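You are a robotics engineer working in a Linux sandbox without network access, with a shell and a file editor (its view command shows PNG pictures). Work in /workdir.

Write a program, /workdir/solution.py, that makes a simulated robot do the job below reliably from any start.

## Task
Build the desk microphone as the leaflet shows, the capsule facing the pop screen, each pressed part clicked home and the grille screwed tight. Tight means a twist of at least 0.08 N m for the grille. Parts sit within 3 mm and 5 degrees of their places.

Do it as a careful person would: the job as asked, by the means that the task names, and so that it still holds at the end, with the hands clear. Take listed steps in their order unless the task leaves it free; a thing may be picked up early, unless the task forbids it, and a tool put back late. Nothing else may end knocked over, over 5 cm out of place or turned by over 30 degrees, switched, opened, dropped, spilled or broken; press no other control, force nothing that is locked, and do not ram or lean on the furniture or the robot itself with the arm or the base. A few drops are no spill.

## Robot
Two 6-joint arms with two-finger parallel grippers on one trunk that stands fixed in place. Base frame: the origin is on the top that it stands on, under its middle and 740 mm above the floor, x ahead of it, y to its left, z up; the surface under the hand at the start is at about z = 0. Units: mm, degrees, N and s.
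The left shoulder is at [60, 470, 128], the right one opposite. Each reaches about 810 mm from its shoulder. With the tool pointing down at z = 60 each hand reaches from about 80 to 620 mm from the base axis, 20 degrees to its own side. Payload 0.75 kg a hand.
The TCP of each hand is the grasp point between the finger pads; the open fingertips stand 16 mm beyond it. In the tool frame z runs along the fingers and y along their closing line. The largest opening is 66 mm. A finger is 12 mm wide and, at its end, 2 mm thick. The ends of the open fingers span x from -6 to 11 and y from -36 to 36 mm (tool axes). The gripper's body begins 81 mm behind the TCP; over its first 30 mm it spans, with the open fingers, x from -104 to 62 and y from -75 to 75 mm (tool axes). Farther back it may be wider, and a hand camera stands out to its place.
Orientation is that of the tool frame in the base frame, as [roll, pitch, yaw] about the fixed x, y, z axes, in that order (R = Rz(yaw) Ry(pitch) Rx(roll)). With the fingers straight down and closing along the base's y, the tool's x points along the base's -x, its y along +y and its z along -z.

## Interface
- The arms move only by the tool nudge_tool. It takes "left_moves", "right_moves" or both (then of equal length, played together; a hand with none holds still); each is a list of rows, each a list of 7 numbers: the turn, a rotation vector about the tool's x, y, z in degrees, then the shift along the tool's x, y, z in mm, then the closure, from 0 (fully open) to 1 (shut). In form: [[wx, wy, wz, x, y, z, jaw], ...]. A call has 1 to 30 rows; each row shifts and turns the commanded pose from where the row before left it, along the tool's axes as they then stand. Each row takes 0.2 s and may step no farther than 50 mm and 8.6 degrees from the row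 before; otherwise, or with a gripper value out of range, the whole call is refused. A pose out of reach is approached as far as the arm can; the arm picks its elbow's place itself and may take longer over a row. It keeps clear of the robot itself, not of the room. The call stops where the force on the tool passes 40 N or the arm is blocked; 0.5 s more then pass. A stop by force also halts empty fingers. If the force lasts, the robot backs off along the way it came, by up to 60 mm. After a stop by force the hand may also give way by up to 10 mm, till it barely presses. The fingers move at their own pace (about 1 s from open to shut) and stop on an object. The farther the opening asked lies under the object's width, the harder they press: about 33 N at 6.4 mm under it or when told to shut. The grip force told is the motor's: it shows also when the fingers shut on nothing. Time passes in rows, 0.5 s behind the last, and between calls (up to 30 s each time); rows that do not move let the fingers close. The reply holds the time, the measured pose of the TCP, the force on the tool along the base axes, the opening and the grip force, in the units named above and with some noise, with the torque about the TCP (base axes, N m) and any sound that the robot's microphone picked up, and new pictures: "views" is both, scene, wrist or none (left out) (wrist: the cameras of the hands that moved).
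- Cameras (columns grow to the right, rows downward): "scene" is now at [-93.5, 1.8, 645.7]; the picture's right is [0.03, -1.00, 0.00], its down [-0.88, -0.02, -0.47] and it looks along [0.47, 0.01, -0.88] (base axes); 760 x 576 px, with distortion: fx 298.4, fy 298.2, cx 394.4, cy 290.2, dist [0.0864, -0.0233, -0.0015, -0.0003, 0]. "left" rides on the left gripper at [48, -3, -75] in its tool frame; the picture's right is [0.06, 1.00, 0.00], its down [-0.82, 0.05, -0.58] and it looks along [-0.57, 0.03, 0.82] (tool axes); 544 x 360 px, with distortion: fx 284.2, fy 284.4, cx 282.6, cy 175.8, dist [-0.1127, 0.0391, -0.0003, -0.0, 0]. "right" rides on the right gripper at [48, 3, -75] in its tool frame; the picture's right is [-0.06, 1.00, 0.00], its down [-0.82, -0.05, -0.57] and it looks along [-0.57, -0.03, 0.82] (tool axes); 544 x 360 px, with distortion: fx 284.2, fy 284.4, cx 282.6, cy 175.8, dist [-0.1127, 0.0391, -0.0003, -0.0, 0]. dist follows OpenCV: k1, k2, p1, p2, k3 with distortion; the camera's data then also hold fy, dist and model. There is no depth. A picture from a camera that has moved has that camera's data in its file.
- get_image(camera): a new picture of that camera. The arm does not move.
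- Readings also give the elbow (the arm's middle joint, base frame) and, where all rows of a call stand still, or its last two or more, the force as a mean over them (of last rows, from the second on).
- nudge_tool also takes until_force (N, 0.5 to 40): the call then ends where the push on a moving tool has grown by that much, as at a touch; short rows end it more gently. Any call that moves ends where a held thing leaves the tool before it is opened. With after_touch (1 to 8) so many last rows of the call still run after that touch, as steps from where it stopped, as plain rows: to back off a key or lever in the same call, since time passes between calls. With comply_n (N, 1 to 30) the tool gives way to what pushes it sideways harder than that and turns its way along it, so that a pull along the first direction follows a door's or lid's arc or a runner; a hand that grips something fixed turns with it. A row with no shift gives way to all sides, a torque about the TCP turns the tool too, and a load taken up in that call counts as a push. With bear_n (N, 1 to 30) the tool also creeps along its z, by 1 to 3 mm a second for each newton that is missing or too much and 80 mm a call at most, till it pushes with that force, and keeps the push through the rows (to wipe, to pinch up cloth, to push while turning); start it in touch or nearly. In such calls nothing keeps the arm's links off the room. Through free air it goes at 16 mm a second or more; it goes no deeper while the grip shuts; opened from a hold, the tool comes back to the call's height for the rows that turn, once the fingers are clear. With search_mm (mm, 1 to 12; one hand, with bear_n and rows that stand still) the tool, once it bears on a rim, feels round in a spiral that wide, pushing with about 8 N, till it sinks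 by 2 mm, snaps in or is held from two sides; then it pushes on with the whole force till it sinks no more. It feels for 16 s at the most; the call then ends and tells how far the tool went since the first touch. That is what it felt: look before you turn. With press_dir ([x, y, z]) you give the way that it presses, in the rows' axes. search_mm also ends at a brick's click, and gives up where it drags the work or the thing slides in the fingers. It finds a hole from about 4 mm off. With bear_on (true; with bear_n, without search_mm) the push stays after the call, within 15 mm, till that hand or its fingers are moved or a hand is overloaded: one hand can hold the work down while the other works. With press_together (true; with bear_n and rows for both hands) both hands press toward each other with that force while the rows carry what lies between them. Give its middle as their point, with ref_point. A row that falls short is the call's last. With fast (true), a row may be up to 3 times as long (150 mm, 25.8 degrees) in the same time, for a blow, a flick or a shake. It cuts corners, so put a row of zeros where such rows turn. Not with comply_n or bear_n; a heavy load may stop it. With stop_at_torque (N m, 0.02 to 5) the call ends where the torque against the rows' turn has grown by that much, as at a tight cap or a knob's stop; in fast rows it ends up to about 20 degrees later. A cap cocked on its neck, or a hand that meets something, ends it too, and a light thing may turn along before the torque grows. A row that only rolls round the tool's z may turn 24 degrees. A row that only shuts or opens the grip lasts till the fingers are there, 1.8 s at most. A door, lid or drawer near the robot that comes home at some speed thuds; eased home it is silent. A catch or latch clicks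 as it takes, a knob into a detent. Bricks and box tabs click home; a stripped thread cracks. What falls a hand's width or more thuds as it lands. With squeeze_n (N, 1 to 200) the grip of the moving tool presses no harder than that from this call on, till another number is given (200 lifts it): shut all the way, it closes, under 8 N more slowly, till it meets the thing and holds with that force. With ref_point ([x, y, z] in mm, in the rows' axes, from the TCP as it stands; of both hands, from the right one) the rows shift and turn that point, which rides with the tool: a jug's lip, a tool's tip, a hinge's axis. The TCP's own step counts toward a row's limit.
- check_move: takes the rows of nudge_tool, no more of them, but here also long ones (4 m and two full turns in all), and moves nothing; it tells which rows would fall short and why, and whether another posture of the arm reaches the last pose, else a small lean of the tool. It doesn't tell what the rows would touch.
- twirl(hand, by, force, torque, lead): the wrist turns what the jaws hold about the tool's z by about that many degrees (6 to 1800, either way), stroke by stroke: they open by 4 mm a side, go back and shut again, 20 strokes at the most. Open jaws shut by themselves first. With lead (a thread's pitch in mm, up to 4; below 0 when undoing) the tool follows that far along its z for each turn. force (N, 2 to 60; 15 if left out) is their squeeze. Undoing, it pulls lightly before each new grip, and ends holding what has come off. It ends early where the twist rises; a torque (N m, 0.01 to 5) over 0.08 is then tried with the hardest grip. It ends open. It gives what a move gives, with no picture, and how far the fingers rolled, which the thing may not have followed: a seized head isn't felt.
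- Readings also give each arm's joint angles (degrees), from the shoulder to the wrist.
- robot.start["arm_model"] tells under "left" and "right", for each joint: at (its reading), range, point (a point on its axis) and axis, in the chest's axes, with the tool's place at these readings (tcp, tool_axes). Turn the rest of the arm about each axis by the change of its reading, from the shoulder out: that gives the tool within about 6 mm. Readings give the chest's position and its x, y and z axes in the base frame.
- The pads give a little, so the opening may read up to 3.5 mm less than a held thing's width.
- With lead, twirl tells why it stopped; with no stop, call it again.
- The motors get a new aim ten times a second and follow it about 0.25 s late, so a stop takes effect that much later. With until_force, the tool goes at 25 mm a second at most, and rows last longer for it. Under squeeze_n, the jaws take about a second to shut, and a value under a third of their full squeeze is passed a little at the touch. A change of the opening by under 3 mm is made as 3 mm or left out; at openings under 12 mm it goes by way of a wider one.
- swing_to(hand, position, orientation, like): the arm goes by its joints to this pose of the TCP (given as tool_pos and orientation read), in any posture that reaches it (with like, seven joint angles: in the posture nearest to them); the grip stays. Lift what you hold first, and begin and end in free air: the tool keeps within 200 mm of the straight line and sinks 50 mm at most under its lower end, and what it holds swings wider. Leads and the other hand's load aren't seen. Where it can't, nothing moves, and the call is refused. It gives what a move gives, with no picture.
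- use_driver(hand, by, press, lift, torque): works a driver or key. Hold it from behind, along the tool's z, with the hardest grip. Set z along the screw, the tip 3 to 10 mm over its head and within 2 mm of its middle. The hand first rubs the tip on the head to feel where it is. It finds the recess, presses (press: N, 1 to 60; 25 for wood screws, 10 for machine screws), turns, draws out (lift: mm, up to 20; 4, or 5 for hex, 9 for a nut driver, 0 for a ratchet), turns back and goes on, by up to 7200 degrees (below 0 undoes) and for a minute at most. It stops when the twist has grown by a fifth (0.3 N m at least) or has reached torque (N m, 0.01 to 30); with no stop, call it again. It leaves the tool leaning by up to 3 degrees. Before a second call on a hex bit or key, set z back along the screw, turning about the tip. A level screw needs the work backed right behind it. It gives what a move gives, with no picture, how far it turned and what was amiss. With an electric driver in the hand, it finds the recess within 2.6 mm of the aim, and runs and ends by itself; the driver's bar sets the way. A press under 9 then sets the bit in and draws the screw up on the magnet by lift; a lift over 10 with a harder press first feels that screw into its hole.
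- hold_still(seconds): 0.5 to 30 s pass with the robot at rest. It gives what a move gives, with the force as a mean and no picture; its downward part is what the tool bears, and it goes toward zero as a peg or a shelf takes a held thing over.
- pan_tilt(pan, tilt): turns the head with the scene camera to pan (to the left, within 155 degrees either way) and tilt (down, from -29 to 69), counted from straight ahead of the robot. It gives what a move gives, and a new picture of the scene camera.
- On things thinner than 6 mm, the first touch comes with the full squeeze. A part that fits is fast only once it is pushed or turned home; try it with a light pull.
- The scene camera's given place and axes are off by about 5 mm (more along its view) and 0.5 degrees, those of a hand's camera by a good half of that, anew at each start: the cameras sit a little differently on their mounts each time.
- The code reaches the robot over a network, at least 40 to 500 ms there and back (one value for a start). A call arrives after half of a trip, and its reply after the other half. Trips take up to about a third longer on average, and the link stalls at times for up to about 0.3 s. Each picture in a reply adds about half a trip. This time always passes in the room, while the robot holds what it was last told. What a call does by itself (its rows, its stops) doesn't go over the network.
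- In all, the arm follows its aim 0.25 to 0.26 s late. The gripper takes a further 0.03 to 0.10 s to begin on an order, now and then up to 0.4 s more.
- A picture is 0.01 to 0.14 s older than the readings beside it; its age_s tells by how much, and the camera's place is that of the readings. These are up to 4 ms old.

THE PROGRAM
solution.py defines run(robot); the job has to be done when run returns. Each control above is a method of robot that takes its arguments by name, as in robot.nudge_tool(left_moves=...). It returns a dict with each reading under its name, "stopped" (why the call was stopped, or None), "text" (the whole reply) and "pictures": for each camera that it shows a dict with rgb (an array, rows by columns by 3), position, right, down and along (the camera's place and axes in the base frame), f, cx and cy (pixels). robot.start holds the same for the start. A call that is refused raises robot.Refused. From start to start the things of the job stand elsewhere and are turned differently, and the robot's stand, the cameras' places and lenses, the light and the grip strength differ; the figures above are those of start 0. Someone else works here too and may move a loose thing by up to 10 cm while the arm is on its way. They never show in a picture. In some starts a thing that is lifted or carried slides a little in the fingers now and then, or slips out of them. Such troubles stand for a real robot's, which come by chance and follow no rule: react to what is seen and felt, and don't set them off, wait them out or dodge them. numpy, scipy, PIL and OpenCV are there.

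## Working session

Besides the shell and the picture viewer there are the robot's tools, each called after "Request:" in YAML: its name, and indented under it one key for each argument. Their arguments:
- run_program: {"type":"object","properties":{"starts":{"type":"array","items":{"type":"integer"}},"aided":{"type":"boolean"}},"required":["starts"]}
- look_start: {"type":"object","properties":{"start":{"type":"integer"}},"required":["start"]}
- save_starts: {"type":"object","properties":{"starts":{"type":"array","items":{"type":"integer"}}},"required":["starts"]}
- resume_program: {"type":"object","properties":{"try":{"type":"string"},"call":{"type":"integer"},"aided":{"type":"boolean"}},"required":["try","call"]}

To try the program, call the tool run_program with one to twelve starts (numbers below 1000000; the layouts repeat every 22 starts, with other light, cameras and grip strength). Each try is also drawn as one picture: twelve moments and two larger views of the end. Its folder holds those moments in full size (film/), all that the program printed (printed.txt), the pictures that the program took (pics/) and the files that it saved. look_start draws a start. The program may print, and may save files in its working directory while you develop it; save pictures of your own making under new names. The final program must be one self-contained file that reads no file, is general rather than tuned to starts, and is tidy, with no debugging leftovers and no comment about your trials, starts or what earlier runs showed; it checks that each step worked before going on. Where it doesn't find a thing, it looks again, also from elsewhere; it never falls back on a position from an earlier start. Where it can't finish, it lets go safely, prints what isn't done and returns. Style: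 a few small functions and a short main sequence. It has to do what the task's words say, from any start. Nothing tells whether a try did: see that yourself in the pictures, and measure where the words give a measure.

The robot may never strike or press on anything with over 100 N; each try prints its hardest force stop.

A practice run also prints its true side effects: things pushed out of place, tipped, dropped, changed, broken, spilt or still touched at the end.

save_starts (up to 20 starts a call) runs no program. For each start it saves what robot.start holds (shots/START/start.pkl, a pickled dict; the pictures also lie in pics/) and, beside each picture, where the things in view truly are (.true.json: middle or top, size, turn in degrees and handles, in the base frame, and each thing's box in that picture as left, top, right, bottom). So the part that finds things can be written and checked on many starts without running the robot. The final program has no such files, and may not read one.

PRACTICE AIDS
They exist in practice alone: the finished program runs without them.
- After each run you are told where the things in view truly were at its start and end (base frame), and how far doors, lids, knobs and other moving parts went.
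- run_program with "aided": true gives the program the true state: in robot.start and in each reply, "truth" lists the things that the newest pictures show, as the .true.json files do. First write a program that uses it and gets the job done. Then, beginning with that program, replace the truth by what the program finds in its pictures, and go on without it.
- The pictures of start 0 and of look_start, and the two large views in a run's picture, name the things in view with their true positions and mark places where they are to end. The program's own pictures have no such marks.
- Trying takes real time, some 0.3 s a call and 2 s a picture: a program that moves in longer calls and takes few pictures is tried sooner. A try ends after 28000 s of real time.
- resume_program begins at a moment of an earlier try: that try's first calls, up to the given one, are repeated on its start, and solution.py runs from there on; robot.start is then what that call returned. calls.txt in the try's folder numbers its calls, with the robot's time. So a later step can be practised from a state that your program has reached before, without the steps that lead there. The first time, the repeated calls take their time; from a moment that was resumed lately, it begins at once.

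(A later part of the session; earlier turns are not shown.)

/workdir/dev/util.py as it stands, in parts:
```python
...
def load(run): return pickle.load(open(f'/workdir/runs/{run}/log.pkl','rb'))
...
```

```bash
cd /workdir; cat src/85_steps.py dev/harness.py dev/t3.py dev/t4.py dev/build.sh
```

```text
# ---------------------------------------------------------------- handling parts

def calibrate(bench, arm):
    """Looks at the foot from three sides."""
    used = []
    for distance in (300, 240, 240):
        views = bench.viewpoints(arm, bench.foot.pose()[:3, 3] + 20 * Z, distance, (55, 70, 85), 45)
        used.append(min(views, key=lambda v: v[0] + sum(
            4 * max(0, 1 - np.linalg.norm(between(T, v[1])[:3]) / 80) for T in used))[1])
        bench.go(arm, used[-1], 45)
        bench.look(arm, bench.foot)


def inspect(bench, thing):
    """Takes a close look at a thing with the hand that gets there most easily."""
    middle = apply(thing.pose(), thing.points()).mean(0)
    views = [(cost + np.linalg.norm(middle - arm.shoulder) / 60, arm, T) for arm in bench.arms
             for cost, T in bench.viewpoints(arm, middle, 170 + np.ptp(thing.points()) / 2, (50, 65, 80), 25)[:3]]
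    _, arm, T = min(views, key=lambda view: view[0])
    bench.go(arm, T)
    return bench.look(arm, thing)


def check_hold(bench, arm, picture, sigma=(0.3, 0.7, 0.3, 0.5, 0.2, 0.5)):
    """Fits the held part in the hand's picture, both as it was and as if it had slid in the fingers."""
    prior, cover = inv(arm.mount) @ arm.held, moved(bench.solids(), inv(arm.camera()))
    A = np.column_stack([between(arm.held, shift(*PAD) @ twist(v) @ shift(*-PAD) @ arm.held) for v in np.eye(6)])
    stayed, slid = (picture.fit(arm.load.shape, prior, A * np.square(s) @ A.T, cover) for s in (sigma, (1, 5, 2, 3, 0.4, 3)))
    quality, seen, _ = slid if slid[0] > 1.1 * stayed[0] + 0.03 else stayed
    if quality > 0.2:
        arm.held = arm.mount @ seen


def pick(bench, part, way):
    arm, grasp = way.arm, inv(part.pose()) @ way.start
    bench.go(arm, way.start @ shift(z=-BACK_OFF))
    if bench.look(arm, part) is None:
        raise Trouble(f'the {part.name} is not where it was')
    tool = part.pose() @ grasp
    arm.jaw = max(1 - (way.width + SPARE) / WIDEST, 0)
    arm.line(tool @ shift(z=-12))
    arm.settle(tool @ shift(z=-10), tolerance=1.5, tries=2)
    arm.line(tool)
    arm.settle(tool, tolerance=0.8, tries=4)
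    arm.relax()
    arm.grip(0, squeeze_n=part.squeeze)
    if not max(way.width - 5, 2) < arm.opening < way.width + 2.5:
        raise Trouble(f'the fingers missed the {part.name}')
    arm.load, arm.held = part, inv(arm.tool()) @ part.pose()
    arm.held = shift(y=-(arm.held @ grasp @ shift(*PAD))[1, 3]) @ arm.held
    bench.standing.remove(part)
    check_hold(bench, arm, arm.picture(), (1, 0.7, 0.7, 1, 0.5, 0.7))
    arm.line(shift(z=25) @ arm.tool())


def let_go(bench, arm):
    """Opens the hand, backs off and notes where the part was left."""
    arm.relax()
    if arm.load:
        bench.leave(arm.load, arm.tool() @ arm.held)
    arm.load = None
    arm.grip(arm.opening + SPARE)
    arm.line(arm.tool() @ shift(z=-BACK_OFF))
    arm.grip(WIDEST)


def set_down(bench, part, way):
    """Lays the held part on the table."""
    arm, T = way.arm, way.goal @ inv(way.start) @ part.pose()
    bench.go(arm, shift(z=25) @ T @ inv(arm.held))
    check_hold(bench, arm, arm.picture())
    arm.line(shift(z=4) @ T @ inv(arm.held))
    arm.press(T @ inv(arm.held), arm.held[:3, 3], 0)
    let_go(bench, arm)
    rest = part.resting(way.tip)
    yaw = heading(T[:3, 2]) if 30 < way.tip < 150 else heading(T[:3, 1]) - 90
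    bench.put(part, rest, [*(T[:2, 3] - (turn(Z, yaw) @ rest)[:2, 3]), yaw], [2, 2, 3])


def fit_on(bench, part, way):
    """Brings the held part over its seat, lowers it and presses it home."""
    arm = way.arm
    seat = min(part.seat @ turn(Z, part.turns),
               key=lambda T: np.linalg.norm(between(bench.foot.pose() @ T @ inv(arm.held), way.goal)[:3]))

    def target(height=0):
        return shift(z=height) @ bench.foot.pose() @ seat @ inv(arm.held)

    def take_aim():
        picture = arm.picture()
        check_hold(bench, arm, picture)
        bench.look(arm, bench.foot, picture)
        return (arm.tool() @ arm.held - bench.foot.pose() @ seat)[2, 3]

    hover, arm.clicked = part.depth + part.above + HOVER, False
    bench.go(arm, target(hover))
    take_aim()
    arm.settle(target(hover - 6), arm.held[:3, 3], 1.5, 3)
    height = part.depth
    for _ in range(4):
        arm.line(target(height + 5), 8)
        take_aim()
        arm.settle(target(height + 2.5), arm.held[:3, 3], 0.4, 8)
        height = arm.press(target(), arm.held[:3, 3], 10)
        if height > 4 and not arm.clicked and part.name != 'grille':
            arm.feel_in(15)
        arm.relax()
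        height = take_aim()
        if height < 4 or arm.clicked or part.name == 'grille':
            break
    if part.clicks and not arm.clicked:
        arm.press(target(), arm.held[:3, 3], 32, lowest=-5)
    part.home = arm.clicked
    let_go(bench, arm)
    bench.foot.spot.loosen([0.5, 0.5, 0.3, 0, 0, 0])
    bench.look(arm, bench.foot)


def screw_down(bench, part):
    grip = Thing(part.name, part.shape, part.turns, grasps=[(shift(z=47) @ turn(Y, 180), 50, 0)])
    bench.standing.remove(part)
    tops = holds(bench, grip, bench.foot.pose() @ part.seat @ shift(z=5), [0], 0, bench.foot)
    bench.standing.append(part)
    way = first_permitted(carries(grip, tops, tops))
    arm = way.arm
    bench.go(arm, way.start @ shift(z=-BACK_OFF))
    bench.look(arm, bench.foot)
    tool = way.start @ twist(arm.flange.value)
    arm.line(tool)
    arm.settle(tool, tolerance=0.6)
    arm.relax()
    for _ in range(3):
        arm.read(bench.robot.twirl(hand=arm.side, by=720, force=25, torque=0.15, lead=1.0))
        say(arm.reply['text'], arm.reply['stopped'], REC.truth['grille'], REC.truth['microphone foot'])
    arm.slack = np.zeros(6)
    let_go(bench, arm)




# ================================================================ development harness
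import pickle, os, sys, time, traceback
sys.path.insert(0, '/workdir/dev')
from draw import draw
np.set_printoptions(precision=2, suppress=True, linewidth=220)
TRUE = {'foot': 'microphone foot', 'rack': 'parts rack', 'leaflet': 'microphone leaflet'}
class Rec:
    def __init__(s, robot):
        s._r = robot; s.start = robot.start; s.Refused = robot.Refused; s.n = 0; s.t = robot.start['time']; s.truth = {}; s.note(robot.start); s.log = []; s.last=robot.start
    def note(s, r):
        for t in r.get('truth') or []: s.truth[t['name']] = t
    def __getattr__(s, n):
        if n.startswith('__'): raise AttributeError(n)
        f = getattr(s._r, n)
        def g(**k):
            r = f(**k); s.n += 1; s.t = r.get('time', s.t); s.note(r); s.last=r
            s.log.append((n, k, {a: b for a, b in r.items() if a != 'pictures'}))
            for key in ('sound', 'sounds', 'heard'):
                if r.get(key): say('   SOUND', r[key])
            return r
        return g
REC = None; FITS = []
LOGF = None
def say(*a):
    global LOGF
    LOGF = LOGF or open('dev.txt', 'w')
    print(f'[{REC.n} {REC.t:.0f}]' if REC else '', *a, file=LOGF, flush=True)
_fit = Picture.fit
def fit(self, shape, prior, covariance, cover=(), **k):
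    t = time.process_time(); out = _fit(self, shape, prior, covariance, cover, **k)
    fr = sys._getframe(1); th = fr.f_locals.get('thing') or fr.f_locals.get('part'); name = getattr(th, 'name', '?')
    say(f'  fit{len(FITS)} {fr.f_code.co_name} {name} q={out[0]:.2f} d', between(prior, out[1]), 'prior', np.sqrt(np.diag(covariance)).round(1), f'{time.process_time()-t:.1f}s')
    im = draw(self, [(shape, out[1], cover)], size=400, pad=20)
    cv2.putText(im, f'{len(FITS)} {name} {out[0]:.2f}', (4, 16), 0, .55, (255, 255, 0), 1, cv2.LINE_AA)
    os.makedirs('fits', exist_ok=True); cv2.imwrite(f'fits/{len(FITS):03d}.jpg', im[..., ::-1])
    FITS.append(dict(name=name, fn=fr.f_code.co_name, png=cv2.imencode('.png', self.rgb)[1], free=np.packbits(self.free), lens=self.lens, dist=self.distortion, camera=self.camera,
                     prior=prior, cov=covariance, out=out, cover=[(c.round,c.half,c.frame,c.bore,c.mark) for c in cover], n=REC.n))
    return out
Picture.fit = fit
def true_spot(thing):
    t = REC.truth[TRUE.get(thing.name, thing.name)]
    return np.array([*t['centre'][:2], t['yaw']])
def usual(th): return shift(z=6.2) if th.name in ('circuit board', 'pop screen') else th.resting(th.tips[0])
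def true_survey(bench, err=3):
    rng = np.random.default_rng(1)
    for lay in pickle.load(open('/workdir/dev/layouts.pkl', 'rb')):
        if all(np.abs(np.array(lay[n]['centre']) - t['centre']).max() < 3 for n, t in REC.truth.items() if n in lay):
            for n in lay: REC.truth.setdefault(n, lay[n])
    for th in [bench.foot, bench.rack, bench.leaflet, *bench.parts]:
        if TRUE.get(th.name, th.name) in REC.truth:
            bench.put(th, usual(th), true_spot(th) + rng.normal(0, err, 3) * [1, 1, .5], [6, 6, 3 if len(th.turns) < 3 or th.name == 'grille' else 0.01])
def wrap(main):
    def run(robot):
        global REC
        REC = Rec(robot)
        try: main(REC)
        except Exception: say(traceback.format_exc()); print(traceback.format_exc()[-600:])
        pickle.dump(FITS, open('fits.pkl', 'wb')); pickle.dump(REC.log, open('calls.pkl', 'wb'))
        print('calls', REC.n, 'time', REC.t, 'cpu', round(time.process_time()))
    return run
Rec.__getstate__ = lambda s: {}
def traced(owner, name, after=None, before=None):
    f = owner[name] if isinstance(owner, dict) else getattr(owner, name)
    def g(*a, **k):
        if before: before(*a, **k)
        r = f(*a, **k)
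        if after: after(r, *a, **k)
        return r
    if isinstance(owner, dict): owner[name] = g
    else: setattr(owner, name, g)
G = globals(); AIM = [None]
def _cmd(r, arm, commands, **k):
    extra = [l for l in arm.reply['text'].split('\n') if not re.match(r'(left_|right_|time|chest|head|left joints|right joints|truth)', l) and l.strip()]
    if AIM[0] is not None:
        T, p = AIM[0]; say('     ', sys._getframe(2).f_code.co_name, 'off', apply(arm.tool(), [p])[0] - apply(T, [p])[0], 'rot', between(T, arm.tool())[:3].round(1), 'F', arm.force, 'op', arm.opening, *extra)
    elif extra and 'views' not in k: say('     ', *extra)
traced(Arm, 'command', _cmd)
def _aim(arm, T, p=PAD, *a, **k): AIM[0] = (T, p)
def _noaim(*a, **k): AIM[0] = None
traced(Arm, 'settle', _noaim, _aim); traced(Arm, 'press', _noaim, lambda arm, T, p, *a, **k: (_aim(arm, T, p), say('    press')))
traced(Arm, 'feel_in', None, lambda *a: say('    FEEL'))
traced(Arm, 'grip', lambda r, arm, o, **k: say('    grip', o, '->', arm.opening, arm.reply[arm.side + '_grasp_force']))
def show(w): return f'{w.cost:.1f} {w.arm.side} w{w.width} tip {w.tip} tilt {lean(w.start @ turn(X, 180)):.0f} {lean(w.goal @ turn(X, 180)):.0f} {w.arm.solve(w.start).round()} {w.arm.solve(w.goal).round()} to {w.goal[:3, 3].round()}'
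traced(G, 'plan', lambda w, b, p: say('  plan', show(w)))
import glob
class Pk(pickle.Pickler):
    def persistent_id(s, o):
        if o is REC: return 'REC'
        if isinstance(o, type) and G.get(o.__name__) is o and o.__name__ != 'Rotation': return o.__name__
class Up(pickle.Unpickler):
    def persistent_load(s, n): return G[n]
def checkpoint(bench, k):
    for arm in bench.arms: arm.reply = {a: b for a, b in arm.reply.items() if a != 'pictures'}
    with open(f'ck{k}.pkl', 'wb') as f: Pk(f).dump((bench, k, REC.n))
    say(f'==== {k} {bench.parts[min(k,10)].name}')
def restore(robot):
    """the newest checkpoint whose arms stand as the robot does now"""
    for path in sorted(glob.glob('/workdir/runs/*/ck*.pkl'), key=os.path.getmtime)[::-1][:400]:
        try: bench, k, n = Up(open(path, 'rb')).load()
        except Exception: continue
        if all(np.abs(np.array(a.reply[a.side + '_tool_pos']) - robot.start[a.side + '_tool_pos']).max() < 3 for a in bench.arms) and abs(max(a.reply['time'] for a in bench.arms) - robot.start['time']) < 3:
            robot.n = n; say('restored', path)
            for old, new in zip([bench.foot, *bench.parts], [make_foot(), *make_parts()]):
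                if old in bench.parts[k:]:
                    for key, v in new.__dict__.items():
                        if key not in ('spot', 'rest', 'home'): setattr(old, key, v)
            return bench, k
    raise Exception('no checkpoint')
def refind(b, robot):
    for a in b.arms: b.park(a)
    robot.get_image(camera='scene')
    for th in b.standing:
        if th.name in robot.truth and np.linalg.norm(true_spot(th)[:2]-th.spot.value[:2])>12: b.put(th, usual(th), true_spot(th), [6,6,3 if len(th.turns)<3 or th.name=='grille' else .01])
def add(b, part, robot):
    for attempt in range(5):
        try:
            if inspect(b, part) is None: raise Trouble('not where')
            way = plan(b, part); pick(b, part, way)
            if way.tip is not None: set_down(b, part, way); continue
            fit_on(b, part, way)
            say('seen', b.look(way.arm, part) is not None, between(b.foot.pose() @ part.seat, part.pose()), 'clicked', part.home)
            if part.name == 'grille': screw_down(b, part)
            b.standing.remove(part); b.foot.shape += moved(part.shape, part.seat)
            say('TRUTH', robot.truth[part.name])
            return
        except Trouble as t:
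            say('TROUBLE', t)
            if 'not where' not in str(t):
                for a in b.arms: a.load = None; b.park(a)
                robot.get_image(camera='scene'); say('LANDED', robot.truth[part.name])
                raise
            refind(b, robot)
def main(robot):
    if robot.start['time'] > 0: b, k0 = restore(robot)
    else:
        b = Bench(robot); true_survey(b); k0 = 0
        for arm in b.arms: arm.find_mount()
        for arm in b.arms: calibrate(b, arm)
    for k in range(k0, 11):
        checkpoint(b, k); add(b, b.parts[k], robot)
    for a in b.arms: b.park(a)
run = wrap(main)
def main(robot):
    b = Bench(robot); true_survey(b); rng = np.random.default_rng(0); out = []
    arm = b.arms[0]; point = np.array([3, 0, 25.])
    def at(c, v): return arm.angles(pose(v) @ arm.links(c)[1])
    for place, yaw, tilt in (([200, 20, 190], 100, 0), ([190, 120, 80], 140, 0), ([130, 280, 90], 100, 15), ([200, 0, 170], 95, -50), ([150, 80, 150], 130, -60), ([180, -30, 130], 90, -15)):
        target = shift(*place) @ turn(Z, yaw) @ turn(Y, 180 + tilt)
        if not np.isfinite(arm.strain(arm.solve(target))): say('skip', place); continue
        for V in (1, 2):
            b.go(arm, shift(z=30) @ target); arm.line(target)
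            c = arm.joints + arm.slack; errs = []; downs = []
            def miss(): return apply(target, [point])[0] - apply(arm.tool(), [point])[0]
            d = arm.solve(shift(z=10) @ target) - arm.solve(target); sgn = np.where(d > -0.01, 1, -1)
            m, dq = miss(), arm.solve(target) - arm.joints
            for k in range(9):
                gain = 0 if k == 0 else 1 if k == 1 else 0.5
                if V == 1:
                    c = c + gain * dq
                    arm.command([c + 2 * PLAY * sgn, c + d + 2.4 * PLAY * sgn, c + d + 2.4 * PLAY * sgn, c + d, c + .5 * d, c + .15 * d, c, c])
                else:
                    c = c + gain * dq if k < 2 else at(c, gain * m)
                    side = 4.5 * unit(np.cross(Z, target[:3, 3] - arm.shoulder))
                    arm.command([at(c, 18 * Z + side)] * 2 + [at(c, h * Z) for h in (12, 6, 2, 0, 0)])
                m, dq = miss(), arm.solve(target) - arm.joints; errs.append([*m, np.linalg.norm(between(arm.tool(), target)[:3])])
                if k >= 4:
                    arm.command([at(c, -h * Z) for h in (2.5, 5, 5)]); downs.append(m - miss())
            errs = np.array(errs); downs = np.array(downs)
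            say(place, tilt, arm.joints.round(), 'V', V, 'lat', np.hypot(*errs.T[:2]).round(1), 'z', errs[:, 2].round(1), 'rot', errs[-1, 3].round(1))
            say('      descent mean', downs.mean(0), 'std', downs.std(0))
run = wrap(main)
#!/bin/bash
# build.sh [test file]: solution.py = sources + harness + test
cd /workdir; cat src/*.py > solution.py
if [ -n "$1" ]; then cat dev/harness.py "$1" >> solution.py; fi
python3 -m py_compile solution.py && wc -l solution.py
```

```bash
cd /workdir; cat dev/load.py dev/mock.py tmp/mockfix.py tmp/c3.py tmp/c4.py dev/util.py dev/presses.py
```

```text
import sys,glob,pickle; sys.path.insert(0,'/workdir/dev')
from util import *
from mock import Mock
for f in sorted(glob.glob('/workdir/src/*.py')): exec(compile(open(f).read(),f,'exec'))
np.set_printoptions(precision=2, suppress=True, linewidth=200)
from draw import draw
LAY=pickle.load(open('/workdir/dev/layouts.pkl','rb'))
def repic(f):
    c=f['camera']; L=f['lens']
    p=Picture(dict(rgb=cv2.imdecode(f['png'],1),right=c[:3,0],down=c[:3,1],along=c[:3,2],position=c[:3,3],f=L[0,0],fy=L[1,1],cx=L[0,2],cy=L[1,2],dist=f['dist']))
    p.free=np.unpackbits(f['free'])[:p.free.size].reshape(p.free.shape); return p
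def recover(f):
    out=[]
    for rnd,half,frame,bore,mark in f['cover']:
        s=object.__new__(Solid); s.round,s.half,s.frame,s.bore,s.mark=rnd,half,frame,bore,mark; out.append(s)
    return out
def fits(*runs): return [f for r in runs for d in glob.glob(f'/workdir/runs/{r}*') for f in pickle.load(open(d+'/fits.pkl','rb'))]
from scipy.spatial import cKDTree
def bundle(make,d,F,fixed=(),its=6,cov=None,show=None):
    d=np.array(d,float); free=[k for k in range(len(d)) if k not in fixed]
    views=[[repic(f),f['out'][1],f['cov'] if cov is None else cov,f['prior'],recover(f)] for f in F]
    for it in range(its):
        A=np.eye(len(free))*.3; b=np.zeros(len(free)); Q=[]
        sh=make(*d); alt=[make(*(d+1e-3*np.eye(len(d))[k])) for k in free]
        for v in views:
            pic,T,C,P,cv=v
            q,T,_=pic.refine(sh,T,P,C,(4,3,2,1.5,1.2) if it in (0,2) else (2,1.5,1.2),cv); v[1]=T; Q.append(q)
            p,uv,n,w0=pic.trace(sh,T,cv)
            if len(p)<10 or q<.25: continue
            sp=1.5 if it>1 else 3
            off,st=pic.nearest_edges(uv,n,sp); w=w0*st/(1+(off/sp)**2)**2
            J=np.einsum('ni,nij->nj',n,pic.motion(T,p)); D=[]
            for a in alt:
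                p2=outline(a,inv(T)[:3,3])[0]; dist,k=cKDTree(p2).query(p)
                D.append(np.where(dist<.005,((pic.project(apply(T,p2[k]))-uv)*n).sum(1)/1e-3,0))
            D=np.array(D).T; Hi=inv(J.T*w@J+4*inv(C)); r=off-J@Hi@(J.T*w@off-4*inv(C)@between(P,T)); D2=D-J@Hi@(J.T*w@D)
            A+=D.T*w@D2; b+=D.T*w@r
        d[free]+=np.linalg.solve(A,b)
    import inspect
    print(', '.join(f'{n}={x:.2f}' for n,x in zip(inspect.signature(make).parameters,d)),'| q',np.mean(Q).round(2),np.min(Q).round(2))
    return [draw(v[0],[(make(*d),v[1],v[4])],size=330,pad=8) for v in views],d,views
TRUE = {'foot': 'microphone foot', 'rack': 'parts rack', 'leaflet': 'microphone leaflet'}
def usual(th): return shift(z=6.2) if th.name in ('circuit board', 'pop screen') else th.resting(th.tips[0])
def shot(n):
    s=pickle.load(open(f'/workdir/shots/{n}/start.pkl','rb'))
    tr={t['name']:t for t in json.load(open(glob.glob(f'/workdir/shots/{n}/pics/*scene.true.json')[0]))['things']}
    return s,tr
import json,os
import sys,os,pickle,glob,json,numpy as np
from scipy.spatial.transform import Rotation as R
class Mock:
    class Refused(Exception): pass
    def __init__(s,n):
        s.start=pickle.load(open(f'/workdir/shots/{n}/start.pkl','rb'))
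        s.start['truth']=json.load(open(glob.glob(f'/workdir/shots/{n}/pics/*scene.true.json')[0]))['things']
        s.r=dict(s.start); s.r['stopped']=None; s.r['text']=''
    def nudge_tool(s,left_moves=None,right_moves=None,**k):
        for side,rows in (('left',left_moves),('right',right_moves)):
            if not rows: continue
            assert len(rows)<=30
            p=np.array(s.r[side+'_tool_pos'],float); A=R.from_euler('xyz',s.r[side+'_orientation'],degrees=True)
            for r in rows:
                assert np.linalg.norm(r[:3])<=8.6 and np.linalg.norm(r[3:6])<=50,r
                p=p+A.apply(r[3:6]); A=A*R.from_rotvec(r[:3],degrees=True)
            s.r[side+'_tool_pos']=list(p); s.r[side+'_orientation']=list(A.as_euler('xyz',degrees=True)); s.r[side+'_opening']=66*(1-r[6]); s.r['time']+=.2*len(rows)+.7
        return dict(s.r)
    def check_move(s,**k): return {'text':'every row is in reach'}
    def twirl(s,**k): return dict(s.r)
    def get_image(s,camera): return dict(s.r)
if __name__=='__main__':
    os.makedirs('/workdir/tmp/mock',exist_ok=True); os.chdir('/workdir/tmp/mock')
    g={}; exec(compile(open('/workdir/solution.py').read(),'/workdir/solution.py','exec'),g); g['run'](Mock(int(sys.argv[1])))

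Picture.refine=lambda s,shape,T,prior,cov,*a,**k:(0.7,prior,cov*.5)
Picture.slide=lambda s,shape,T,*a:(1,T)
_g=Arm.grip
def grip(s,o,**k):
    _g(s,o if o>0 else WID[0],**k)
Arm.grip=grip; WID=[0]
traced(G,'pick',None,lambda b,p,w:WID.__setitem__(0,w.width))
PLAY=PLAY*0
exec(open('/workdir/dev/load.py').read())
import time
R={}
for n in eval(sys.argv[1]):
    s,tr=shot(n); p=Picture(s['pictures']['scene']); b=Bench(Mock(n)); out=[]; t0=time.process_time()
    for th in [b.foot,b.rack,b.leaflet,*b.parts]:
        t=tr.get(TRUE.get(th.name,th.name))
        if th.name in ('circuit board','pop screen'):
            b.put(th,usual(th),[*t['centre'][:2],t['yaw']],[1,1,1]); continue
        sc,rest,spot=Search(b,p,th).best(th.tips[:1])
        err=np.linalg.norm(np.array(spot[:2])-t['centre'][:2]) if t and spot else -1
        dy=(spot[2]-t['yaw']+180/len(th.turns))%(360/len(th.turns))-180/len(th.turns) if t and spot else 0
        if th.name=='grille' and t and spot: dy=(spot[2]-t['yaw']+180)%360-180
        if len(th.turns)>2 and th.name!='grille': dy=0
        ok=0<=err<22 and abs(dy)<16
        R.setdefault(th.name,[]).append((ok,sc,err))
        if not ok or sc<.2: out.append(f'{th.name} sc {sc:.2f} err {err:.0f} dyaw {dy:.0f}')
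        if sc>.1: b.put(th,rest,spot,[1,1,1])
    print(n,f'{time.process_time()-t0:.1f}s',out,flush=True)
for k,v in R.items():
    v=np.array(v); g=v[v[:,0]>0]; print(k.ljust(14),len(g),'/',len(v),'score',np.percentile(g[:,1],[0,10,50]),'err',np.percentile(g[:,2],[50,100]))
exec(open('/workdir/dev/load.py').read())
ims=[]
for n in eval(sys.argv[1]):
    s,tr=shot(n); p=Picture(s['pictures']['scene']); b=Bench(Mock(n)); items=[]
    for th in [b.foot,b.rack,b.leaflet,*b.parts]:
        t=tr.get(TRUE.get(th.name,th.name))
        if th.name in ('circuit board','pop screen'):
            b.put(th,usual(th),[*t['centre'][:2],t['yaw']],[1,1,1]); continue
        sc,rest,spot=Search(b,p,th).best(th.tips[:1])
        if sc>.1: b.put(th,rest,spot,[1,1,1]); items.append((th,sc))
    im=draw(p,[(th.shape,inv(p.camera)@th.pose()) for th,_ in items],scale=1,pad=None,flip=False,g=.8)
    for th,sc in items: cv2.putText(im,f'{th.name.split()[-1]} {sc:.2f}',tuple(p.project(apply(inv(p.camera)@th.pose(),[[0,0,0]]))[0].astype(int)+[8,18]),0,.38,(255,255,0))
    ims.append(im[:520])
grid(ims,2)
import pickle,cv2,numpy as np
def load(run): return pickle.load(open(f'/workdir/runs/{run}/log.pkl','rb'))
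def pics(L): return [(i,c,p,r) for i,(n,k,r) in enumerate(L) for c,p in (r.get('pictures') or {}).items()]
def grid(ims,n,name='/workdir/tmp/a.png',rgb=True):
    h=max(i.shape[0] for i in ims); w=max(i.shape[1] for i in ims)
    ims=[cv2.copyMakeBorder(np.ascontiguousarray(i),0,h-i.shape[0],0,w-i.shape[1],cv2.BORDER_CONSTANT) for i in ims]
    while len(ims)%n: ims.append(np.zeros_like(ims[0]))
    im=np.vstack([np.hstack(ims[k:k+n]) for k in range(0,len(ims),n)])
    cv2.imwrite(name,im[:,:,::-1] if rgb else im)
def gam(im,g=0.6): return (255*(im/255.)**g).astype(np.uint8)
import sys,re,glob
for d in sorted(glob.glob(f'/workdir/runs/{sys.argv[1]}*')):
    print(d); out=[]
    for l in open(d+'/dev.txt'):
        m=re.search(r'==== \d+ (.*)',l)
        if m: print(' '.join(out)); out=[m[1][:10].ljust(10)]
        m=re.search(r'press off \[(.*?)\].*F \[(.*?)\]',l)
        if m:
            o=[float(x) for x in m[1].split()]; F=[float(x) for x in m[2].split()]
            if F[2]>4 or 'snap' in l: out.append(f'{o[2]:.1f}/{F[2]:.0f}'+('*' if 'snap' in l else ''))
        m=re.search(r'grip 0 -> (\S+)',l)
        if m: out.append('op'+m[1])
        if 'TROUBLE' in l or 'LANDED' in l: out.append('<'+l.strip()[-100:]+'>')
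        if 'FEEL' in l: out.append('FEEL')
    print(' '.join(out))
```

View /workdir/start0/pics/000_scene.png

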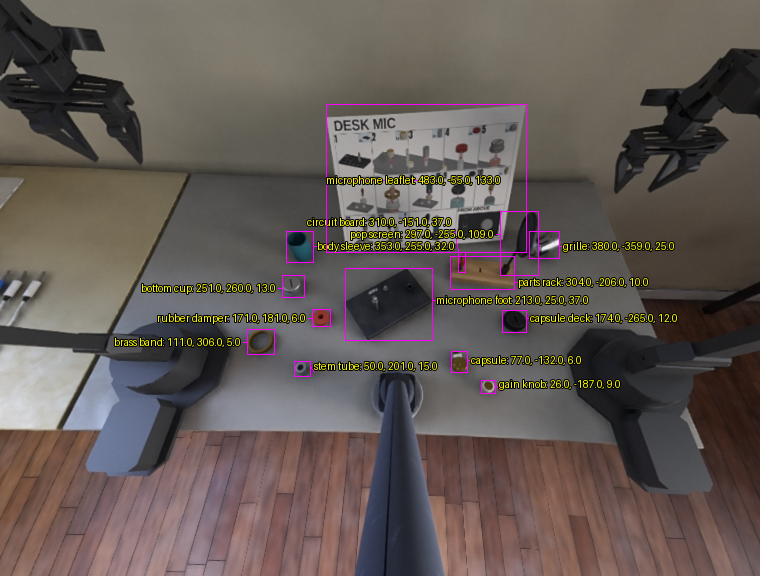

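```bash
cd /workdir; ls runs | tr '\n' ' '; grep -l -i "left the\|slipped\|leaves\|no longer" runs/*/dev.txt; grep -h -i "TROUBLE" runs/*/dev.txt | cut -c1-200 | sort | uniq | head -30; grep -n "==== 3" -A48 runs/016_start9/dev.txt | cut -c1-170
```

```text
002_start1 004_start2 005_start2 006_start2 007_start11 007_start13 007_start2 008_start2 009_start2 010_start5 010_start6 010_start8 011_start5 011_start6 011_start8 012_start5 013_start1 013_start9 014_start1 014_start9 015_start0 015_start1 015_start2 015_start9 016_start0 016_start12 016_start19 016_start2 016_start3 016_start9 017_start0 018_start0 019_start0 020_start0 021_start0 runs/015_start1/dev.txt
    if inspect(b, part) is None: raise Trouble('not where')
    raise Trouble(f'the fingers missed the {part.name}')
    raise Trouble(f'the {arm.side} arm finds no clear way')
    raise Trouble(f'the {part.name} is not where it was')
    raise Trouble(f'the {self.side} arm was stopped: {self.reply["stopped"] or "out of reach"}')
<run_path>.Trouble: the fingers missed the rubber damper
<run_path>.Trouble: the left arm was stopped: out of reach
<run_path>.Trouble: the left arm was stopped: stopped in row 9 (left hand): the held thing left the tool; the commanded pose is now the measured one
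<run_path>.Trouble: the right arm finds no clear way
<run_path>.Trouble: the stem tube is not where it was
[190 243] TROUBLE the bottom cup is not where it was
[192 234] TROUBLE the left arm was stopped: stopped in row 9 (left hand): the held thing left the tool; the commanded pose is now the measured one
[322 425] TROUBLE not where
[412 534] TROUBLE the capsule deck is not where it was
[509 706] TROUBLE the grille is not where it was
[520 723] TROUBLE the grille is not where it was
[526 732] TROUBLE the right arm finds no clear way
[531 741] TROUBLE the grille is not where it was
[542 759] TROUBLE the grille is not where it was
[553 776] TROUBLE the grille is not where it was
[70 110] TROUBLE the stem tube is not where it was
[78 111] TROUBLE the stem tube is not where it was
149:[177 242] ==== 3 bottom cup
150-[180 246]   fit51 look bottom cup q=0.59 d [-0.    0.    0.74 -3.34 -2.14  0.02] prior [0.2 0.2 3.  6.1 6.1 0.6] 0.5s
151-[182 246]   plan 0.3 left w43 tip None tilt 0 0 [ 70.  12. 116.   1.  50.  10.] [82. 36. 64.  1. 78. -2.] to [139. -45.  86.]
152-[185 250]   fit52 look bottom cup q=0.54 d [-0.05 -0.01  0.17 -0.17  0.32  0.02] prior [0.2 0.2 1.5 0.5 0.5 0.6] 0.3s
153-[187 253]       follow off [-0.68  1.17  0.12] rot [-0.1  0.2  0.1] F [-0.4  2.9 -0.1] op 60.1
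154-[189 255]       follow off [ 0.13 -0.24 -1.4 ] rot [ 0.1 -0.2  0.1] F [ 0.7 -3.1 -1.6] op 60.1
155-[191 258]     grip 0 -> 42.1 32.7
156-[192 259]   fit53 <genexpr> ? q=0.56 d [-0.15 -0.13  0.06 -0.45 -0.08  0.29] prior [1.  0.7 0.7 1.  0.6 0.7] 0.3s
157-[192 259]   fit54 <genexpr> ? q=0.58 d [-0.22 -0.01  0.29 -0.59 -0.15  0.48] prior [1.6 4.8 2.  3.2 1.  3. ] 0.4s
158-[196 265]   fit55 <genexpr> ? q=0.65 d [-0.07  0.15  0.04 -0.17 -0.08  0.18] prior [0.3 0.7 0.3 0.5 0.3 0.5] 0.3s
159-[196 265]   fit56 <genexpr> ? q=0.70 d [-0.17  0.24  0.58 -0.27 -0.15  0.34] prior [1.6 4.8 2.  3.2 1.  3. ] 0.4s
160-[196 265]   fit57 look foot q=0.89 d [-0.02 -0.02  0.    0.37 -0.13  0.05] prior [0.2 0.2 0.3 0.7 0.7 0.7] 0.3s
161-[197 267]       follow off [ 0.72 -0.57  2.01] rot [-0.3 -0.   0.3] F [ 1.7 -4.3  1.2] op 42.1
162-[199 270]   fit58 <genexpr> ? q=0.65 d [-0.03 -0.    0.04 -0.02 -0.04  0.09] prior [0.3 0.7 0.3 0.5 0.3 0.5] 0.3s
163-[199 270]   fit59 <genexpr> ? q=0.69 d [-0.13  0.01  0.54 -0.05 -0.08  0.15] prior [1.6 4.8 2.  3.2 1.  3. ] 0.4s
164-[199 270]   fit60 look foot q=0.93 d [-0.01  0.   -0.    0.01 -0.1  -0.05] prior [0.2 0.2 0.3 0.5 0.5 0.6] 0.1s
165-[200 272]       follow off [ 0.25 -0.6  -0.49] rot [ 0.2 -0.2  0.4] F [ 0.6 -4.  -0.2] op 42.1
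166-[201 273]       follow off [-0.78 -0.56  3.36] rot [-0.2  0.1 -0.1] F [ 0.   1.4 -2.3] op 42.1
167-[202 274]       follow off [-0.4  -2.29  0.64] rot [ 0.1 -0.6 -0.1] F [ 1.2 -3.9 -0.6] op 42.1
168-[203 275]       follow off [ 1.24  1.16 -1.62] rot [-0.1  0.2  0.1] F [ 0.9 -3.5 -1.7] op 42.1
169-[204 276]       follow off [-1.05  0.39  1.47] rot [0.2 0.1 0.4] F [-0.6  4.4 -1.8] op 42.1
170-[205 277]       follow off [-0.17 -1.86 -0.1 ] rot [ 0.  -0.3 -0. ] F [ 1.2 -0.9  0.9] op 42.1
171-[206 278]       follow off [-0.08  0.71 -1.69] rot [-0.   0.4 -0. ] F [ 0.8 -4.  -1.8] op 42.1
172-[207 280]       follow off [ 0.94  0.89 -1.9 ] rot [-0.1  0.3 -0. ] F [ 0.3 -3.7 -0.3] op 42.1
173-[207 280]     press
174-[208 281]       press off [-0.21 -0.14 13.14] rot [ 0.1 -0.1  0.2] F [ 0.8 -1.   0.4] op 42.1
175-[209 282]       press off [ 0.37 -0.18 11.86] rot [-0.2  0.1 -0.2] F [ 0.8 -1.2  1. ] op 42.1
176-[210 282]       press off [ 0.18 -0.44  9.33] rot [-0.2 -0.1  0.1] F [ 1. -1.  1.] op 42.1
177-[211 283]       press off [ 0.13 -0.46  6.41] rot [-0.  -0.2  0.3] F [-0.7 -0.7 -0.4] op 42.1
178-[212 284]       press off [0.35 0.24 4.45] rot [ 0.1 -0.1  0.1] F [-1.5  0.   0.5] op 42.1
179-[213 285]       press off [0.25 0.45 2.65] rot [ 0.1 -0.1 -0.1] F [ 0.3 -1.5  0.1] op 42.1
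180-[214 286]       press off [ 0.21 -0.07  1.64] rot [-0.3 -0.1 -0. ] F [-0.1 -1.1  7.3] op 42.1
181-[215 287]       press off [ 0.16 -0.08  1.64] rot [-0.1 -0.1  0.2] F [ 0.9 -2.3  8.3] op 42.1
182-[216 288]       press off [ 0.12 -0.36  1.5 ] rot [-0.1 -0.3  0.1] F [-0.2 -1.7 15.1] op 42.1
183-[218 290]   fit61 <genexpr> ? q=0.66 d [-0.04  0.02  0.03 -0.02 -0.02  0.04] prior [0.3 0.7 0.3 0.5 0.3 0.5] 0.3s
184-[218 290]   fit62 <genexpr> ? q=0.69 d [-0.1   0.03  0.5  -0.04 -0.05  0.08] prior [1.6 4.8 2.  3.2 1.  3. ] 0.4s
185-[218 290]   fit63 look foot q=0.88 d [-0.    0.    0.01  0.07  0.11 -0.07] prior [0.2 0.2 0.3 0.6 0.5 0.6] 0.1s
186-[218 290]     press
187-[219 292]       press off [ 0.2  -0.32  1.77] rot [-0.2 -0.4 -0.2] F [-0.1 -0.7  7.9] op 42.1
188-[220 293]       press off [ 0.05 -0.42  1.77] rot [-0.  -0.4 -0. ] F [-0.3 -0.2  7.1] op 42.1
189-[221 294]       press off [-0.05 -0.42  1.57] rot [-0.  -0.4 -0. ] F [-0.7 -0.8 13.3] op 42.1
190-[222 295]       press off [-0.15 -0.28  1.49] rot [-0.  -0.3 -0. ] F [ 1.8 -2.3 18.6] op 42.1
191-[223 296]    SOUND snap
192-[223 296]       press off [ 0.23  0.04 -0.01] rot [-0.  -0.3 -0. ] F [ 2.  -5.1 23.4] op 42.1 heard: snap
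193-[225 298]     grip 58.0 -> 58.0 0.1
194-[227 301]     grip 66 -> 66.0 0.1
195-[228 302]   fit64 look foot q=0.80 d [ 0.   -0.01  0.04 -0.02  0.09  0.03] prior [0.2 0.2 0.4 0.8 0.7 0.6] 0.3s
196-[229 303]   fit65 look bottom cup q=0.67 d [-0.49 -0.09  0.41 -0.2  -0.41  0.88] prior [2.  2.  1.6 1.8 1.9 1.6] 0.3s
197-[229 303] seen True [-0.27 -0.35  0.42 -0.44  0.07  0.84] clicked True
```

```bash
cd /workdir; cat dev/bias.py | head -40; python3 dev/presses.py 016
```

```text
import sys,re,glob,collections,numpy as np
R=collections.defaultdict(list)
for d in sorted(sum((glob.glob(f'/workdir/runs/{a}*') for a in sys.argv[1:]),[])):
    name=None; seq=[]
    def flush():
        if not seq: return
        first=next((s for s in seq if s[1][2]>5.5),None)
        last=seq[-1]
        f=lambda s: f'({s[0][0]:4.1f} {s[0][1]:4.1f} h{s[0][2]:4.1f})'
        R[name].append(f'{d.split("start")[1]:>2}{side[0]} '+(f(first) if first and first[0][2]>4 else ' '*17)+' end'+f(last))
    for l in open(d+'/dev.txt'):
        m=re.search(r'==== \d+ (.*)',l)
        if m: flush(); name=m[1]; seq=[]
        m=re.search(r'plan .*(left|right)',l)
        if m: side=m[1]
        m=re.search(r'(press|feel_in) off \[(.*?)\].*F \[(.*?)\]',l)
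        if m: seq.append(([float(x) for x in m[2].split()],[float(x) for x in m[3].split()]))
    flush()
for n,v in R.items(): print(n); print('\n'.join('   '+' | '.join(v[k:k+4]) for k in range(0,len(v),4)))
/workdir/runs/016_start0

gain knob  op21.7 8.8/11 8.7/13 8.7/9 FEEL
stem tube  <[70 110] TROUBLE the stem tube is not where it was> op20.5 0.4/13 0.3/13 0.1/16
rubber dam op36.1 11.5/10 -0.5/8 -0.7/11
bottom cup <[190 243] TROUBLE the bottom cup is not where it was> op42.5 1.8/11 1.7/16 1.8/9 1.6/16 1.5/19 -0.5/20*
circuit bo op10.8 6.1/7 6.2/4 6.0/15 FEEL 1.6/4 1.4/18 1.4/24 1.2/29 0.3/32 0.0/32
/workdir/runs/016_start12

gain knob  op21.7 7.7/6 0.8/10 -0.5/14*
stem tube  op20.8 0.6/6 0.5/14
rubber dam op36.0 1.6/4 -0.0/8
bottom cup op42.2 13.5/4 1.8/5 1.7/10 1.5/17 1.8/5 1.6/17 1.3/17 0.6/16 -0.0/18 -1.0/30*
circuit bo op10.8 5.6/5 5.6/13 5.6/16 FEEL 0.9/6 0.8/19 0.8/21 0.1/22*
brass band op51.5 0.3/12 -0.2/14
body sleev op49.0 0.8/10 0.7/18
capsule de op48.4 5.6/10 FEEL 1.5/11 1.5/20 1.4/20 1.4/28 1.3/38 1.2/39
capsule    op30.1 0.2/6 -0.6/7 -0.9/5 -4.1/12 -4.4/11 -4.7/14 3.3/9 2.8/15 2.5/22 2.2/27
grille     op48.7 2.8/18 2.6/27
/workdir/runs/016_start19

gain knob  op22.0 8.4/13 7.7/4 FEEL 2.1/10 2.0/12 0.8/24*
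stem tube  op20.5
rubber dam op36.0 -0.8/4 -0.9/9 -1.1/12
bottom cup op42.2 1.4/9 1.6/12 1.6/15 -0.7/21*
circuit bo op10.8 8.0/6 8.0/14 8.0/12 FEEL 2.1/13 2.1/13 1.3/17*
brass band op51.8 0.1/8 -0.1/16
body sleev op48.7 0.7/8 0.5/14
capsule de op48.4 1.1/15 1.2/12 1.2/14 1.2/19 1.2/23 1.3/21 1.2/24
capsule    op30.1 1.4/8 1.3/11 1.7/5 1.5/11 1.4/16 0.3/20*
grille     op48.7 8.4/5 8.1/13
pop screen <[526 732] TROUBLE the right arm finds no clear way>
/workdir/runs/016_start2

gain knob  op22.1 1.9/6 1.7/14 1.7/15 1.7/11 1.6/18 0.7/22*
stem tube  op20.7 0.1/8 0.1/10
rubber dam op36.0 -0.7/7 -0.8/12
bottom cup op42.2 1.7/14 1.7/16 2.1/5 1.9/12 1.8/18 0.5/18*
circuit bo op10.9 0.1/8 -0.1/14 -0.1/10 -0.2/14 -0.4/17 -1.3/24*
brass band op51.3 0.6/13 0.7/8
body sleev <[322 425] TROUBLE not where> op48.6 1.1/10 1.0/14
capsule de op48.3 0.9/8 0.7/9 0.6/15 0.9/8 0.7/15 0.7/15 -0.4/18*
capsule    op30.3 2.5/7 2.6/5 2.5/10 2.4/4 2.3/10 2.2/16 2.0/20 0.3/25*
grille     op48.3 1.9/12
pop screen op5.8 -1.2/16 -1.1/12 -1.0/8 -0.9/11 -1.8/14*
/workdir/runs/016_start3

gain knob  op21.7 8.9/6 8.7/10 FEEL
stem tube  op20.6 1.6/10
rubber dam op35.3 -0.3/6 -0.3/10 -0.4/18
bottom cup op42.1 2.2/9 2.2/10 2.0/9 1.9/18 1.9/21 0.5/24*
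circuit bo op10.9 11.7/22 11.0/28 FEEL
brass band op51.7 0.7/5 0.7/11 0.6/15
body sleev op49.1 FEEL
capsule de op48.3 3.3/10 3.2/12 3.2/12 3.0/14 1.3/14 1.2/17 0.9/25 0.2/29*
capsule    op30.2 8.5/10 8.5/11 FEEL 8.1/9 8.1/10 FEEL 8.2/6 8.3/7 8.1/18 FEEL 8.4/5 8.1/16 FEEL -3.5/11 -3.7/19 -3.8/27 -3.8/32
grille     <[509 706] TROUBLE the grille is not where it was> <[520 723] TROUBLE the grille is not where it was> <[531 741] TROUBLE the grille is not where it was> <[542 759] TROUBLE the grille is not where it was> <[553 776] TROUBLE the grille is not where it was>
pop screen op5.9 13.7/7 13.7/8 13.8/10 FEEL 13.1/4 12.8/12 FEEL 6.4/17 4.7/22 4.4/24 FEEL 2.9/10 2.6/10 0.9/15 0.2/18 0.1/27 0.1/32
/workdir/runs/016_start9

gain knob  op22.0 7.7/14 7.5/10 FEEL
stem tube  op20.5 0.7/4 0.6/11 0.5/14
rubber dam op35.3 25.4/5 -0.3/12 -0.3/13
bottom cup op42.1 1.6/7 1.6/8 1.5/15 1.8/8 1.8/7 1.6/13 1.5/19 -0.0/23*
circuit bo op10.8 0.3/12 0.2/16 0.2/10 0.1/17 -0.8/19*
brass band op51.6 3.1/6 0.9/5 0.8/9 0.7/15
body sleev op49.1 0.6/9
capsule de <[412 534] TROUBLE the capsule deck is not where it was> op48.4 1.0/17 1.3/11 1.1/16 1.1/19 -0.1/21*
capsule    op30.1 op30.2 6.4/7 1.7/8 1.8/6 1.7/12 1.7/4 1.6/8 1.5/16 0.0/21*
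grille     op48.6 5.7/8 5.6/11
pop screen op5.4 0.1/9 -0.4/9 -1.6/14*
```

```bash
cd /workdir; ls runs/016_start9 | head -30; for s in 9 2 12 19; do echo == $s; grep -n "==== 9" -A200 runs/016_start$s/dev.txt | grep -i "twist\|rolled\|seen\|'grille'" | cut -c1-520; done; python3 - <<'E'
import pickle
for s in (9,2):
  L=pickle.load(open(f'/workdir/runs/016_start{s}/calls.pkl','rb'))
  for n,k,r in L:
    if n=='twirl': print(s,k,r['time'],r['stopped'],[l for l in r['text'].split('\n') if not l.startswith(('left_','right_','truth','chest','head'))], [x for x in r if not x.startswith(('left_','right_'))])
E
```

```text
calls.pkl
calls.txt
ck0.pkl
ck1.pkl
ck10.pkl
ck2.pkl
ck3.pkl
ck4.pkl
ck5.pkl
ck6.pkl
ck7.pkl
ck8.pkl
ck9.pkl
dev.txt
film
film.png
fits
fits.pkl
pics
printed.txt
solution.py
== 9
502-[586 789] seen True [ 0.32 -0.59 29.36  0.09 -0.35  5.68] clicked False
532-fingers rolled: 720.0
533-strokes: 6 None {'name': 'grille', 'centre': [140.0, -44.0, 185.0], 'size': [50.0, 50.0, 65.0], 'yaw': 111.0, 'tilt': 0, 'foot_top_z': [152.0, 217.0]} {'name': 'microphone foot', 'centre': [148.0, -9.0, 37.0], 'size': [180.0, 110.0, 74.0], 'yaw': -103.0, 'tilt': 0, 'foot_top_z': [0.0, 74.0]}
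556-fingers rolled: 330.0
558-stopped: the twist at the wrist rose to the torque asked for the twist at the wrist rose to the torque asked for {'name': 'grille', 'centre': [140.0, -44.0, 184.0], 'size': [50.0, 50.0, 65.0], 'yaw': 139.0, 'tilt': 0, 'foot_top_z': [151.0, 216.0]} {'name': 'microphone foot', 'centre': [148.0, -9.0, 37.0], 'size': [180.0, 110.0, 74.0], 'yaw': -103.0, 'tilt': 0, 'foot_top_z': [0.0, 74.0]}
581-fingers rolled: 26.0
583-stopped: the twist at the wrist rose to the torque asked for the twist at the wrist rose to the torque asked for {'name': 'grille', 'centre': [140.0, -44.0, 184.0], 'size': [50.0, 50.0, 65.0], 'yaw': 110.0, 'tilt': 0, 'foot_top_z': [151.0, 216.0]} {'name': 'microphone foot', 'centre': [148.0, -9.0, 37.0], 'size': [180.0, 110.0, 74.0], 'yaw': -103.0, 'tilt': 0, 'foot_top_z': [0.0, 74.0]}
586-[608 926] TRUTH {'name': 'grille', 'centre': [140.0, -44.0, 184.0], 'size': [50.0, 50.0, 65.0], 'yaw': 110.0, 'tilt': 0, 'foot_top_z': [151.0, 216.0]}
635-[660 1000] seen True [-0.04  0.13 -0.23 -0.31 -1.61 -1.49] clicked True
== 2
439-[501 668] seen True [   0.01    0.14 -135.03    0.91    0.      2.71] clicked False
465-fingers rolled: 720.0
466-strokes: 6 None {'name': 'grille', 'centre': [239.0, -75.0, 185.0], 'size': [50.0, 50.0, 65.0], 'yaw': -19.0, 'tilt': 0, 'foot_top_z': [152.0, 217.0]} {'name': 'microphone foot', 'centre': [223.0, -43.0, 37.0], 'size': [180.0, 110.0, 74.0], 'yaw': -64.0, 'tilt': 0, 'foot_top_z': [0.0, 74.0]}
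489-fingers rolled: 378.0
491-stopped: the twist at the wrist rose to the torque asked for the twist at the wrist rose to the torque asked for {'name': 'grille', 'centre': [239.0, -75.0, 184.0], 'size': [50.0, 50.0, 65.0], 'yaw': -19.0, 'tilt': 0, 'foot_top_z': [151.0, 216.0]} {'name': 'microphone foot', 'centre': [223.0, -43.0, 37.0], 'size': [180.0, 110.0, 74.0], 'yaw': -64.0, 'tilt': 0, 'foot_top_z': [0.0, 74.0]}
514-fingers rolled: 0.0
516-stopped: the twist at the wrist rose to the torque asked for the twist at the wrist rose to the torque asked for {'name': 'grille', 'centre': [239.0, -75.0, 184.0], 'size': [50.0, 50.0, 65.0], 'yaw': -17.0, 'tilt': 0, 'foot_top_z': [151.0, 216.0]} {'name': 'microphone foot', 'centre': [223.0, -44.0, 37.0], 'size': [180.0, 110.0, 74.0], 'yaw': -64.0, 'tilt': 0, 'foot_top_z': [0.0, 74.0]}
519-[517 794] TRUTH {'name': 'grille', 'centre': [239.0, -75.0, 184.0], 'size': [50.0, 50.0, 65.0], 'yaw': -17.0, 'tilt': 0, 'foot_top_z': [151.0, 216.0]}
564-[566 866] seen True [  -0.47    0.55 -179.8     0.18    0.12   -1.48] clicked True
== 12
475-[527 790] seen False [  -0.08    0.53 -119.86   -3.94   -0.01    6.44] clicked False
484-    if part.name == 'grille': screw_down(b, part)
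== 19
452-[507 590] seen False [ 0.08 -0.16 74.82  0.34  1.26  8.85] clicked False
482-fingers rolled: 154.0
483-strokes: 5 None {'name': 'grille', 'centre': [281.0, -26.0, 186.0], 'size': [50.0, 50.0, 65.0], 'yaw': 97.0, 'tilt': 0, 'foot_top_z': [154.0, 219.0]} {'name': 'microphone foot', 'centre': [246.0, -22.0, 37.0], 'size': [180.0, 110.0, 74.0], 'yaw': -5.0, 'tilt': 0, 'foot_top_z': [0.0, 74.0]}
506-fingers rolled: 0.0
508-stopped: the twist at the wrist rose to the torque asked for the twist at the wrist rose to the torque asked for {'name': 'grille', 'centre': [281.0, -26.0, 186.0], 'size': [50.0, 50.0, 65.0], 'yaw': 90.0, 'tilt': 0, 'foot_top_z': [154.0, 219.0]} {'name': 'microphone foot', 'centre': [246.0, -22.0, 37.0], 'size': [180.0, 110.0, 74.0], 'yaw': -5.0, 'tilt': 0, 'foot_top_z': [0.0, 74.0]}
531-fingers rolled: 0.0
533-stopped: the twist at the wrist rose to the torque asked for the twist at the wrist rose to the torque asked for {'name': 'grille', 'centre': [281.0, -26.0, 186.0], 'size': [50.0, 50.0, 65.0], 'yaw': 88.0, 'tilt': 0, 'foot_top_z': [154.0, 219.0]} {'name': 'microphone foot', 'centre': [246.0, -22.0, 37.0], 'size': [180.0, 110.0, 74.0], 'yaw': -5.0, 'tilt': 0, 'foot_top_z': [0.0, 74.0]}
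536-[526 732] TRUTH {'name': 'grille', 'centre': [281.0, -26.0, 186.0], 'size': [50.0, 50.0, 65.0], 'yaw': 88.0, 'tilt': 0, 'foot_top_z': [154.0, 219.0]}
9 {'hand': 'right', 'by': 720, 'force': 25, 'torque': 0.15, 'lead': 1.0} 869.2 None ['time: 869.2', 'fingers rolled: 720.0', 'strokes: 6'] ['stopped', 'text', 'time', 'chest position', 'chest axes', 'head pan, tilt', 'fingers rolled', 'strokes', 'truth']
9 {'hand': 'right', 'by': 720, 'force': 25, 'torque': 0.15, 'lead': 1.0} 906.8 the twist at the wrist rose to the torque asked for ['time: 906.8', 'fingers rolled: 330.0', 'strokes: 5', 'stopped: the twist at the wrist rose to the torque asked for'] ['stopped', 'text', 'time', 'chest position', 'chest axes', 'head pan, tilt', 'fingers rolled', 'strokes', 'truth']
9 {'hand': 'right', 'by': 720, 'force': 25, 'torque': 0.15, 'lead': 1.0} 920.9 the twist at the wrist rose to the torque asked for ['time: 920.9', 'fingers rolled: 26.0', 'strokes: 2', 'stopped: the twist at the wrist rose to the torque asked for'] ['stopped', 'text', 'time', 'chest position', 'chest axes', 'head pan, tilt', 'fingers rolled', 'strokes', 'truth']
2 {'hand': 'right', 'by': 720, 'force': 25, 'torque': 0.15, 'lead': 1.0} 737.2 None ['time: 737.2', 'fingers rolled: 720.0', 'strokes: 6'] ['stopped', 'text', 'time', 'chest position', 'chest axes', 'head pan, tilt', 'fingers rolled', 'strokes', 'truth']
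2 {'hand': 'right', 'by': 720, 'force': 25, 'torque': 0.15, 'lead': 1.0} 776.0 the twist at the wrist rose to the torque asked for ['time: 776.0', 'fingers rolled: 378.0', 'strokes: 5', 'stopped: the twist at the wrist rose to the torque asked for'] ['stopped', 'text', 'time', 'chest position', 'chest axes', 'head pan, tilt', 'fingers rolled', 'strokes', 'truth']
2 {'hand': 'right', 'by': 720, 'force': 25, 'torque': 0.15, 'lead': 1.0} 789.1 the twist at the wrist rose to the torque asked for ['time: 789.1', 'fingers rolled: 0.0', 'strokes: 2', 'stopped: the twist at the wrist rose to the torque asked for'] ['stopped', 'text', 'time', 'chest position', 'chest axes', 'head pan, tilt', 'fingers rolled', 'strokes', 'truth']
```

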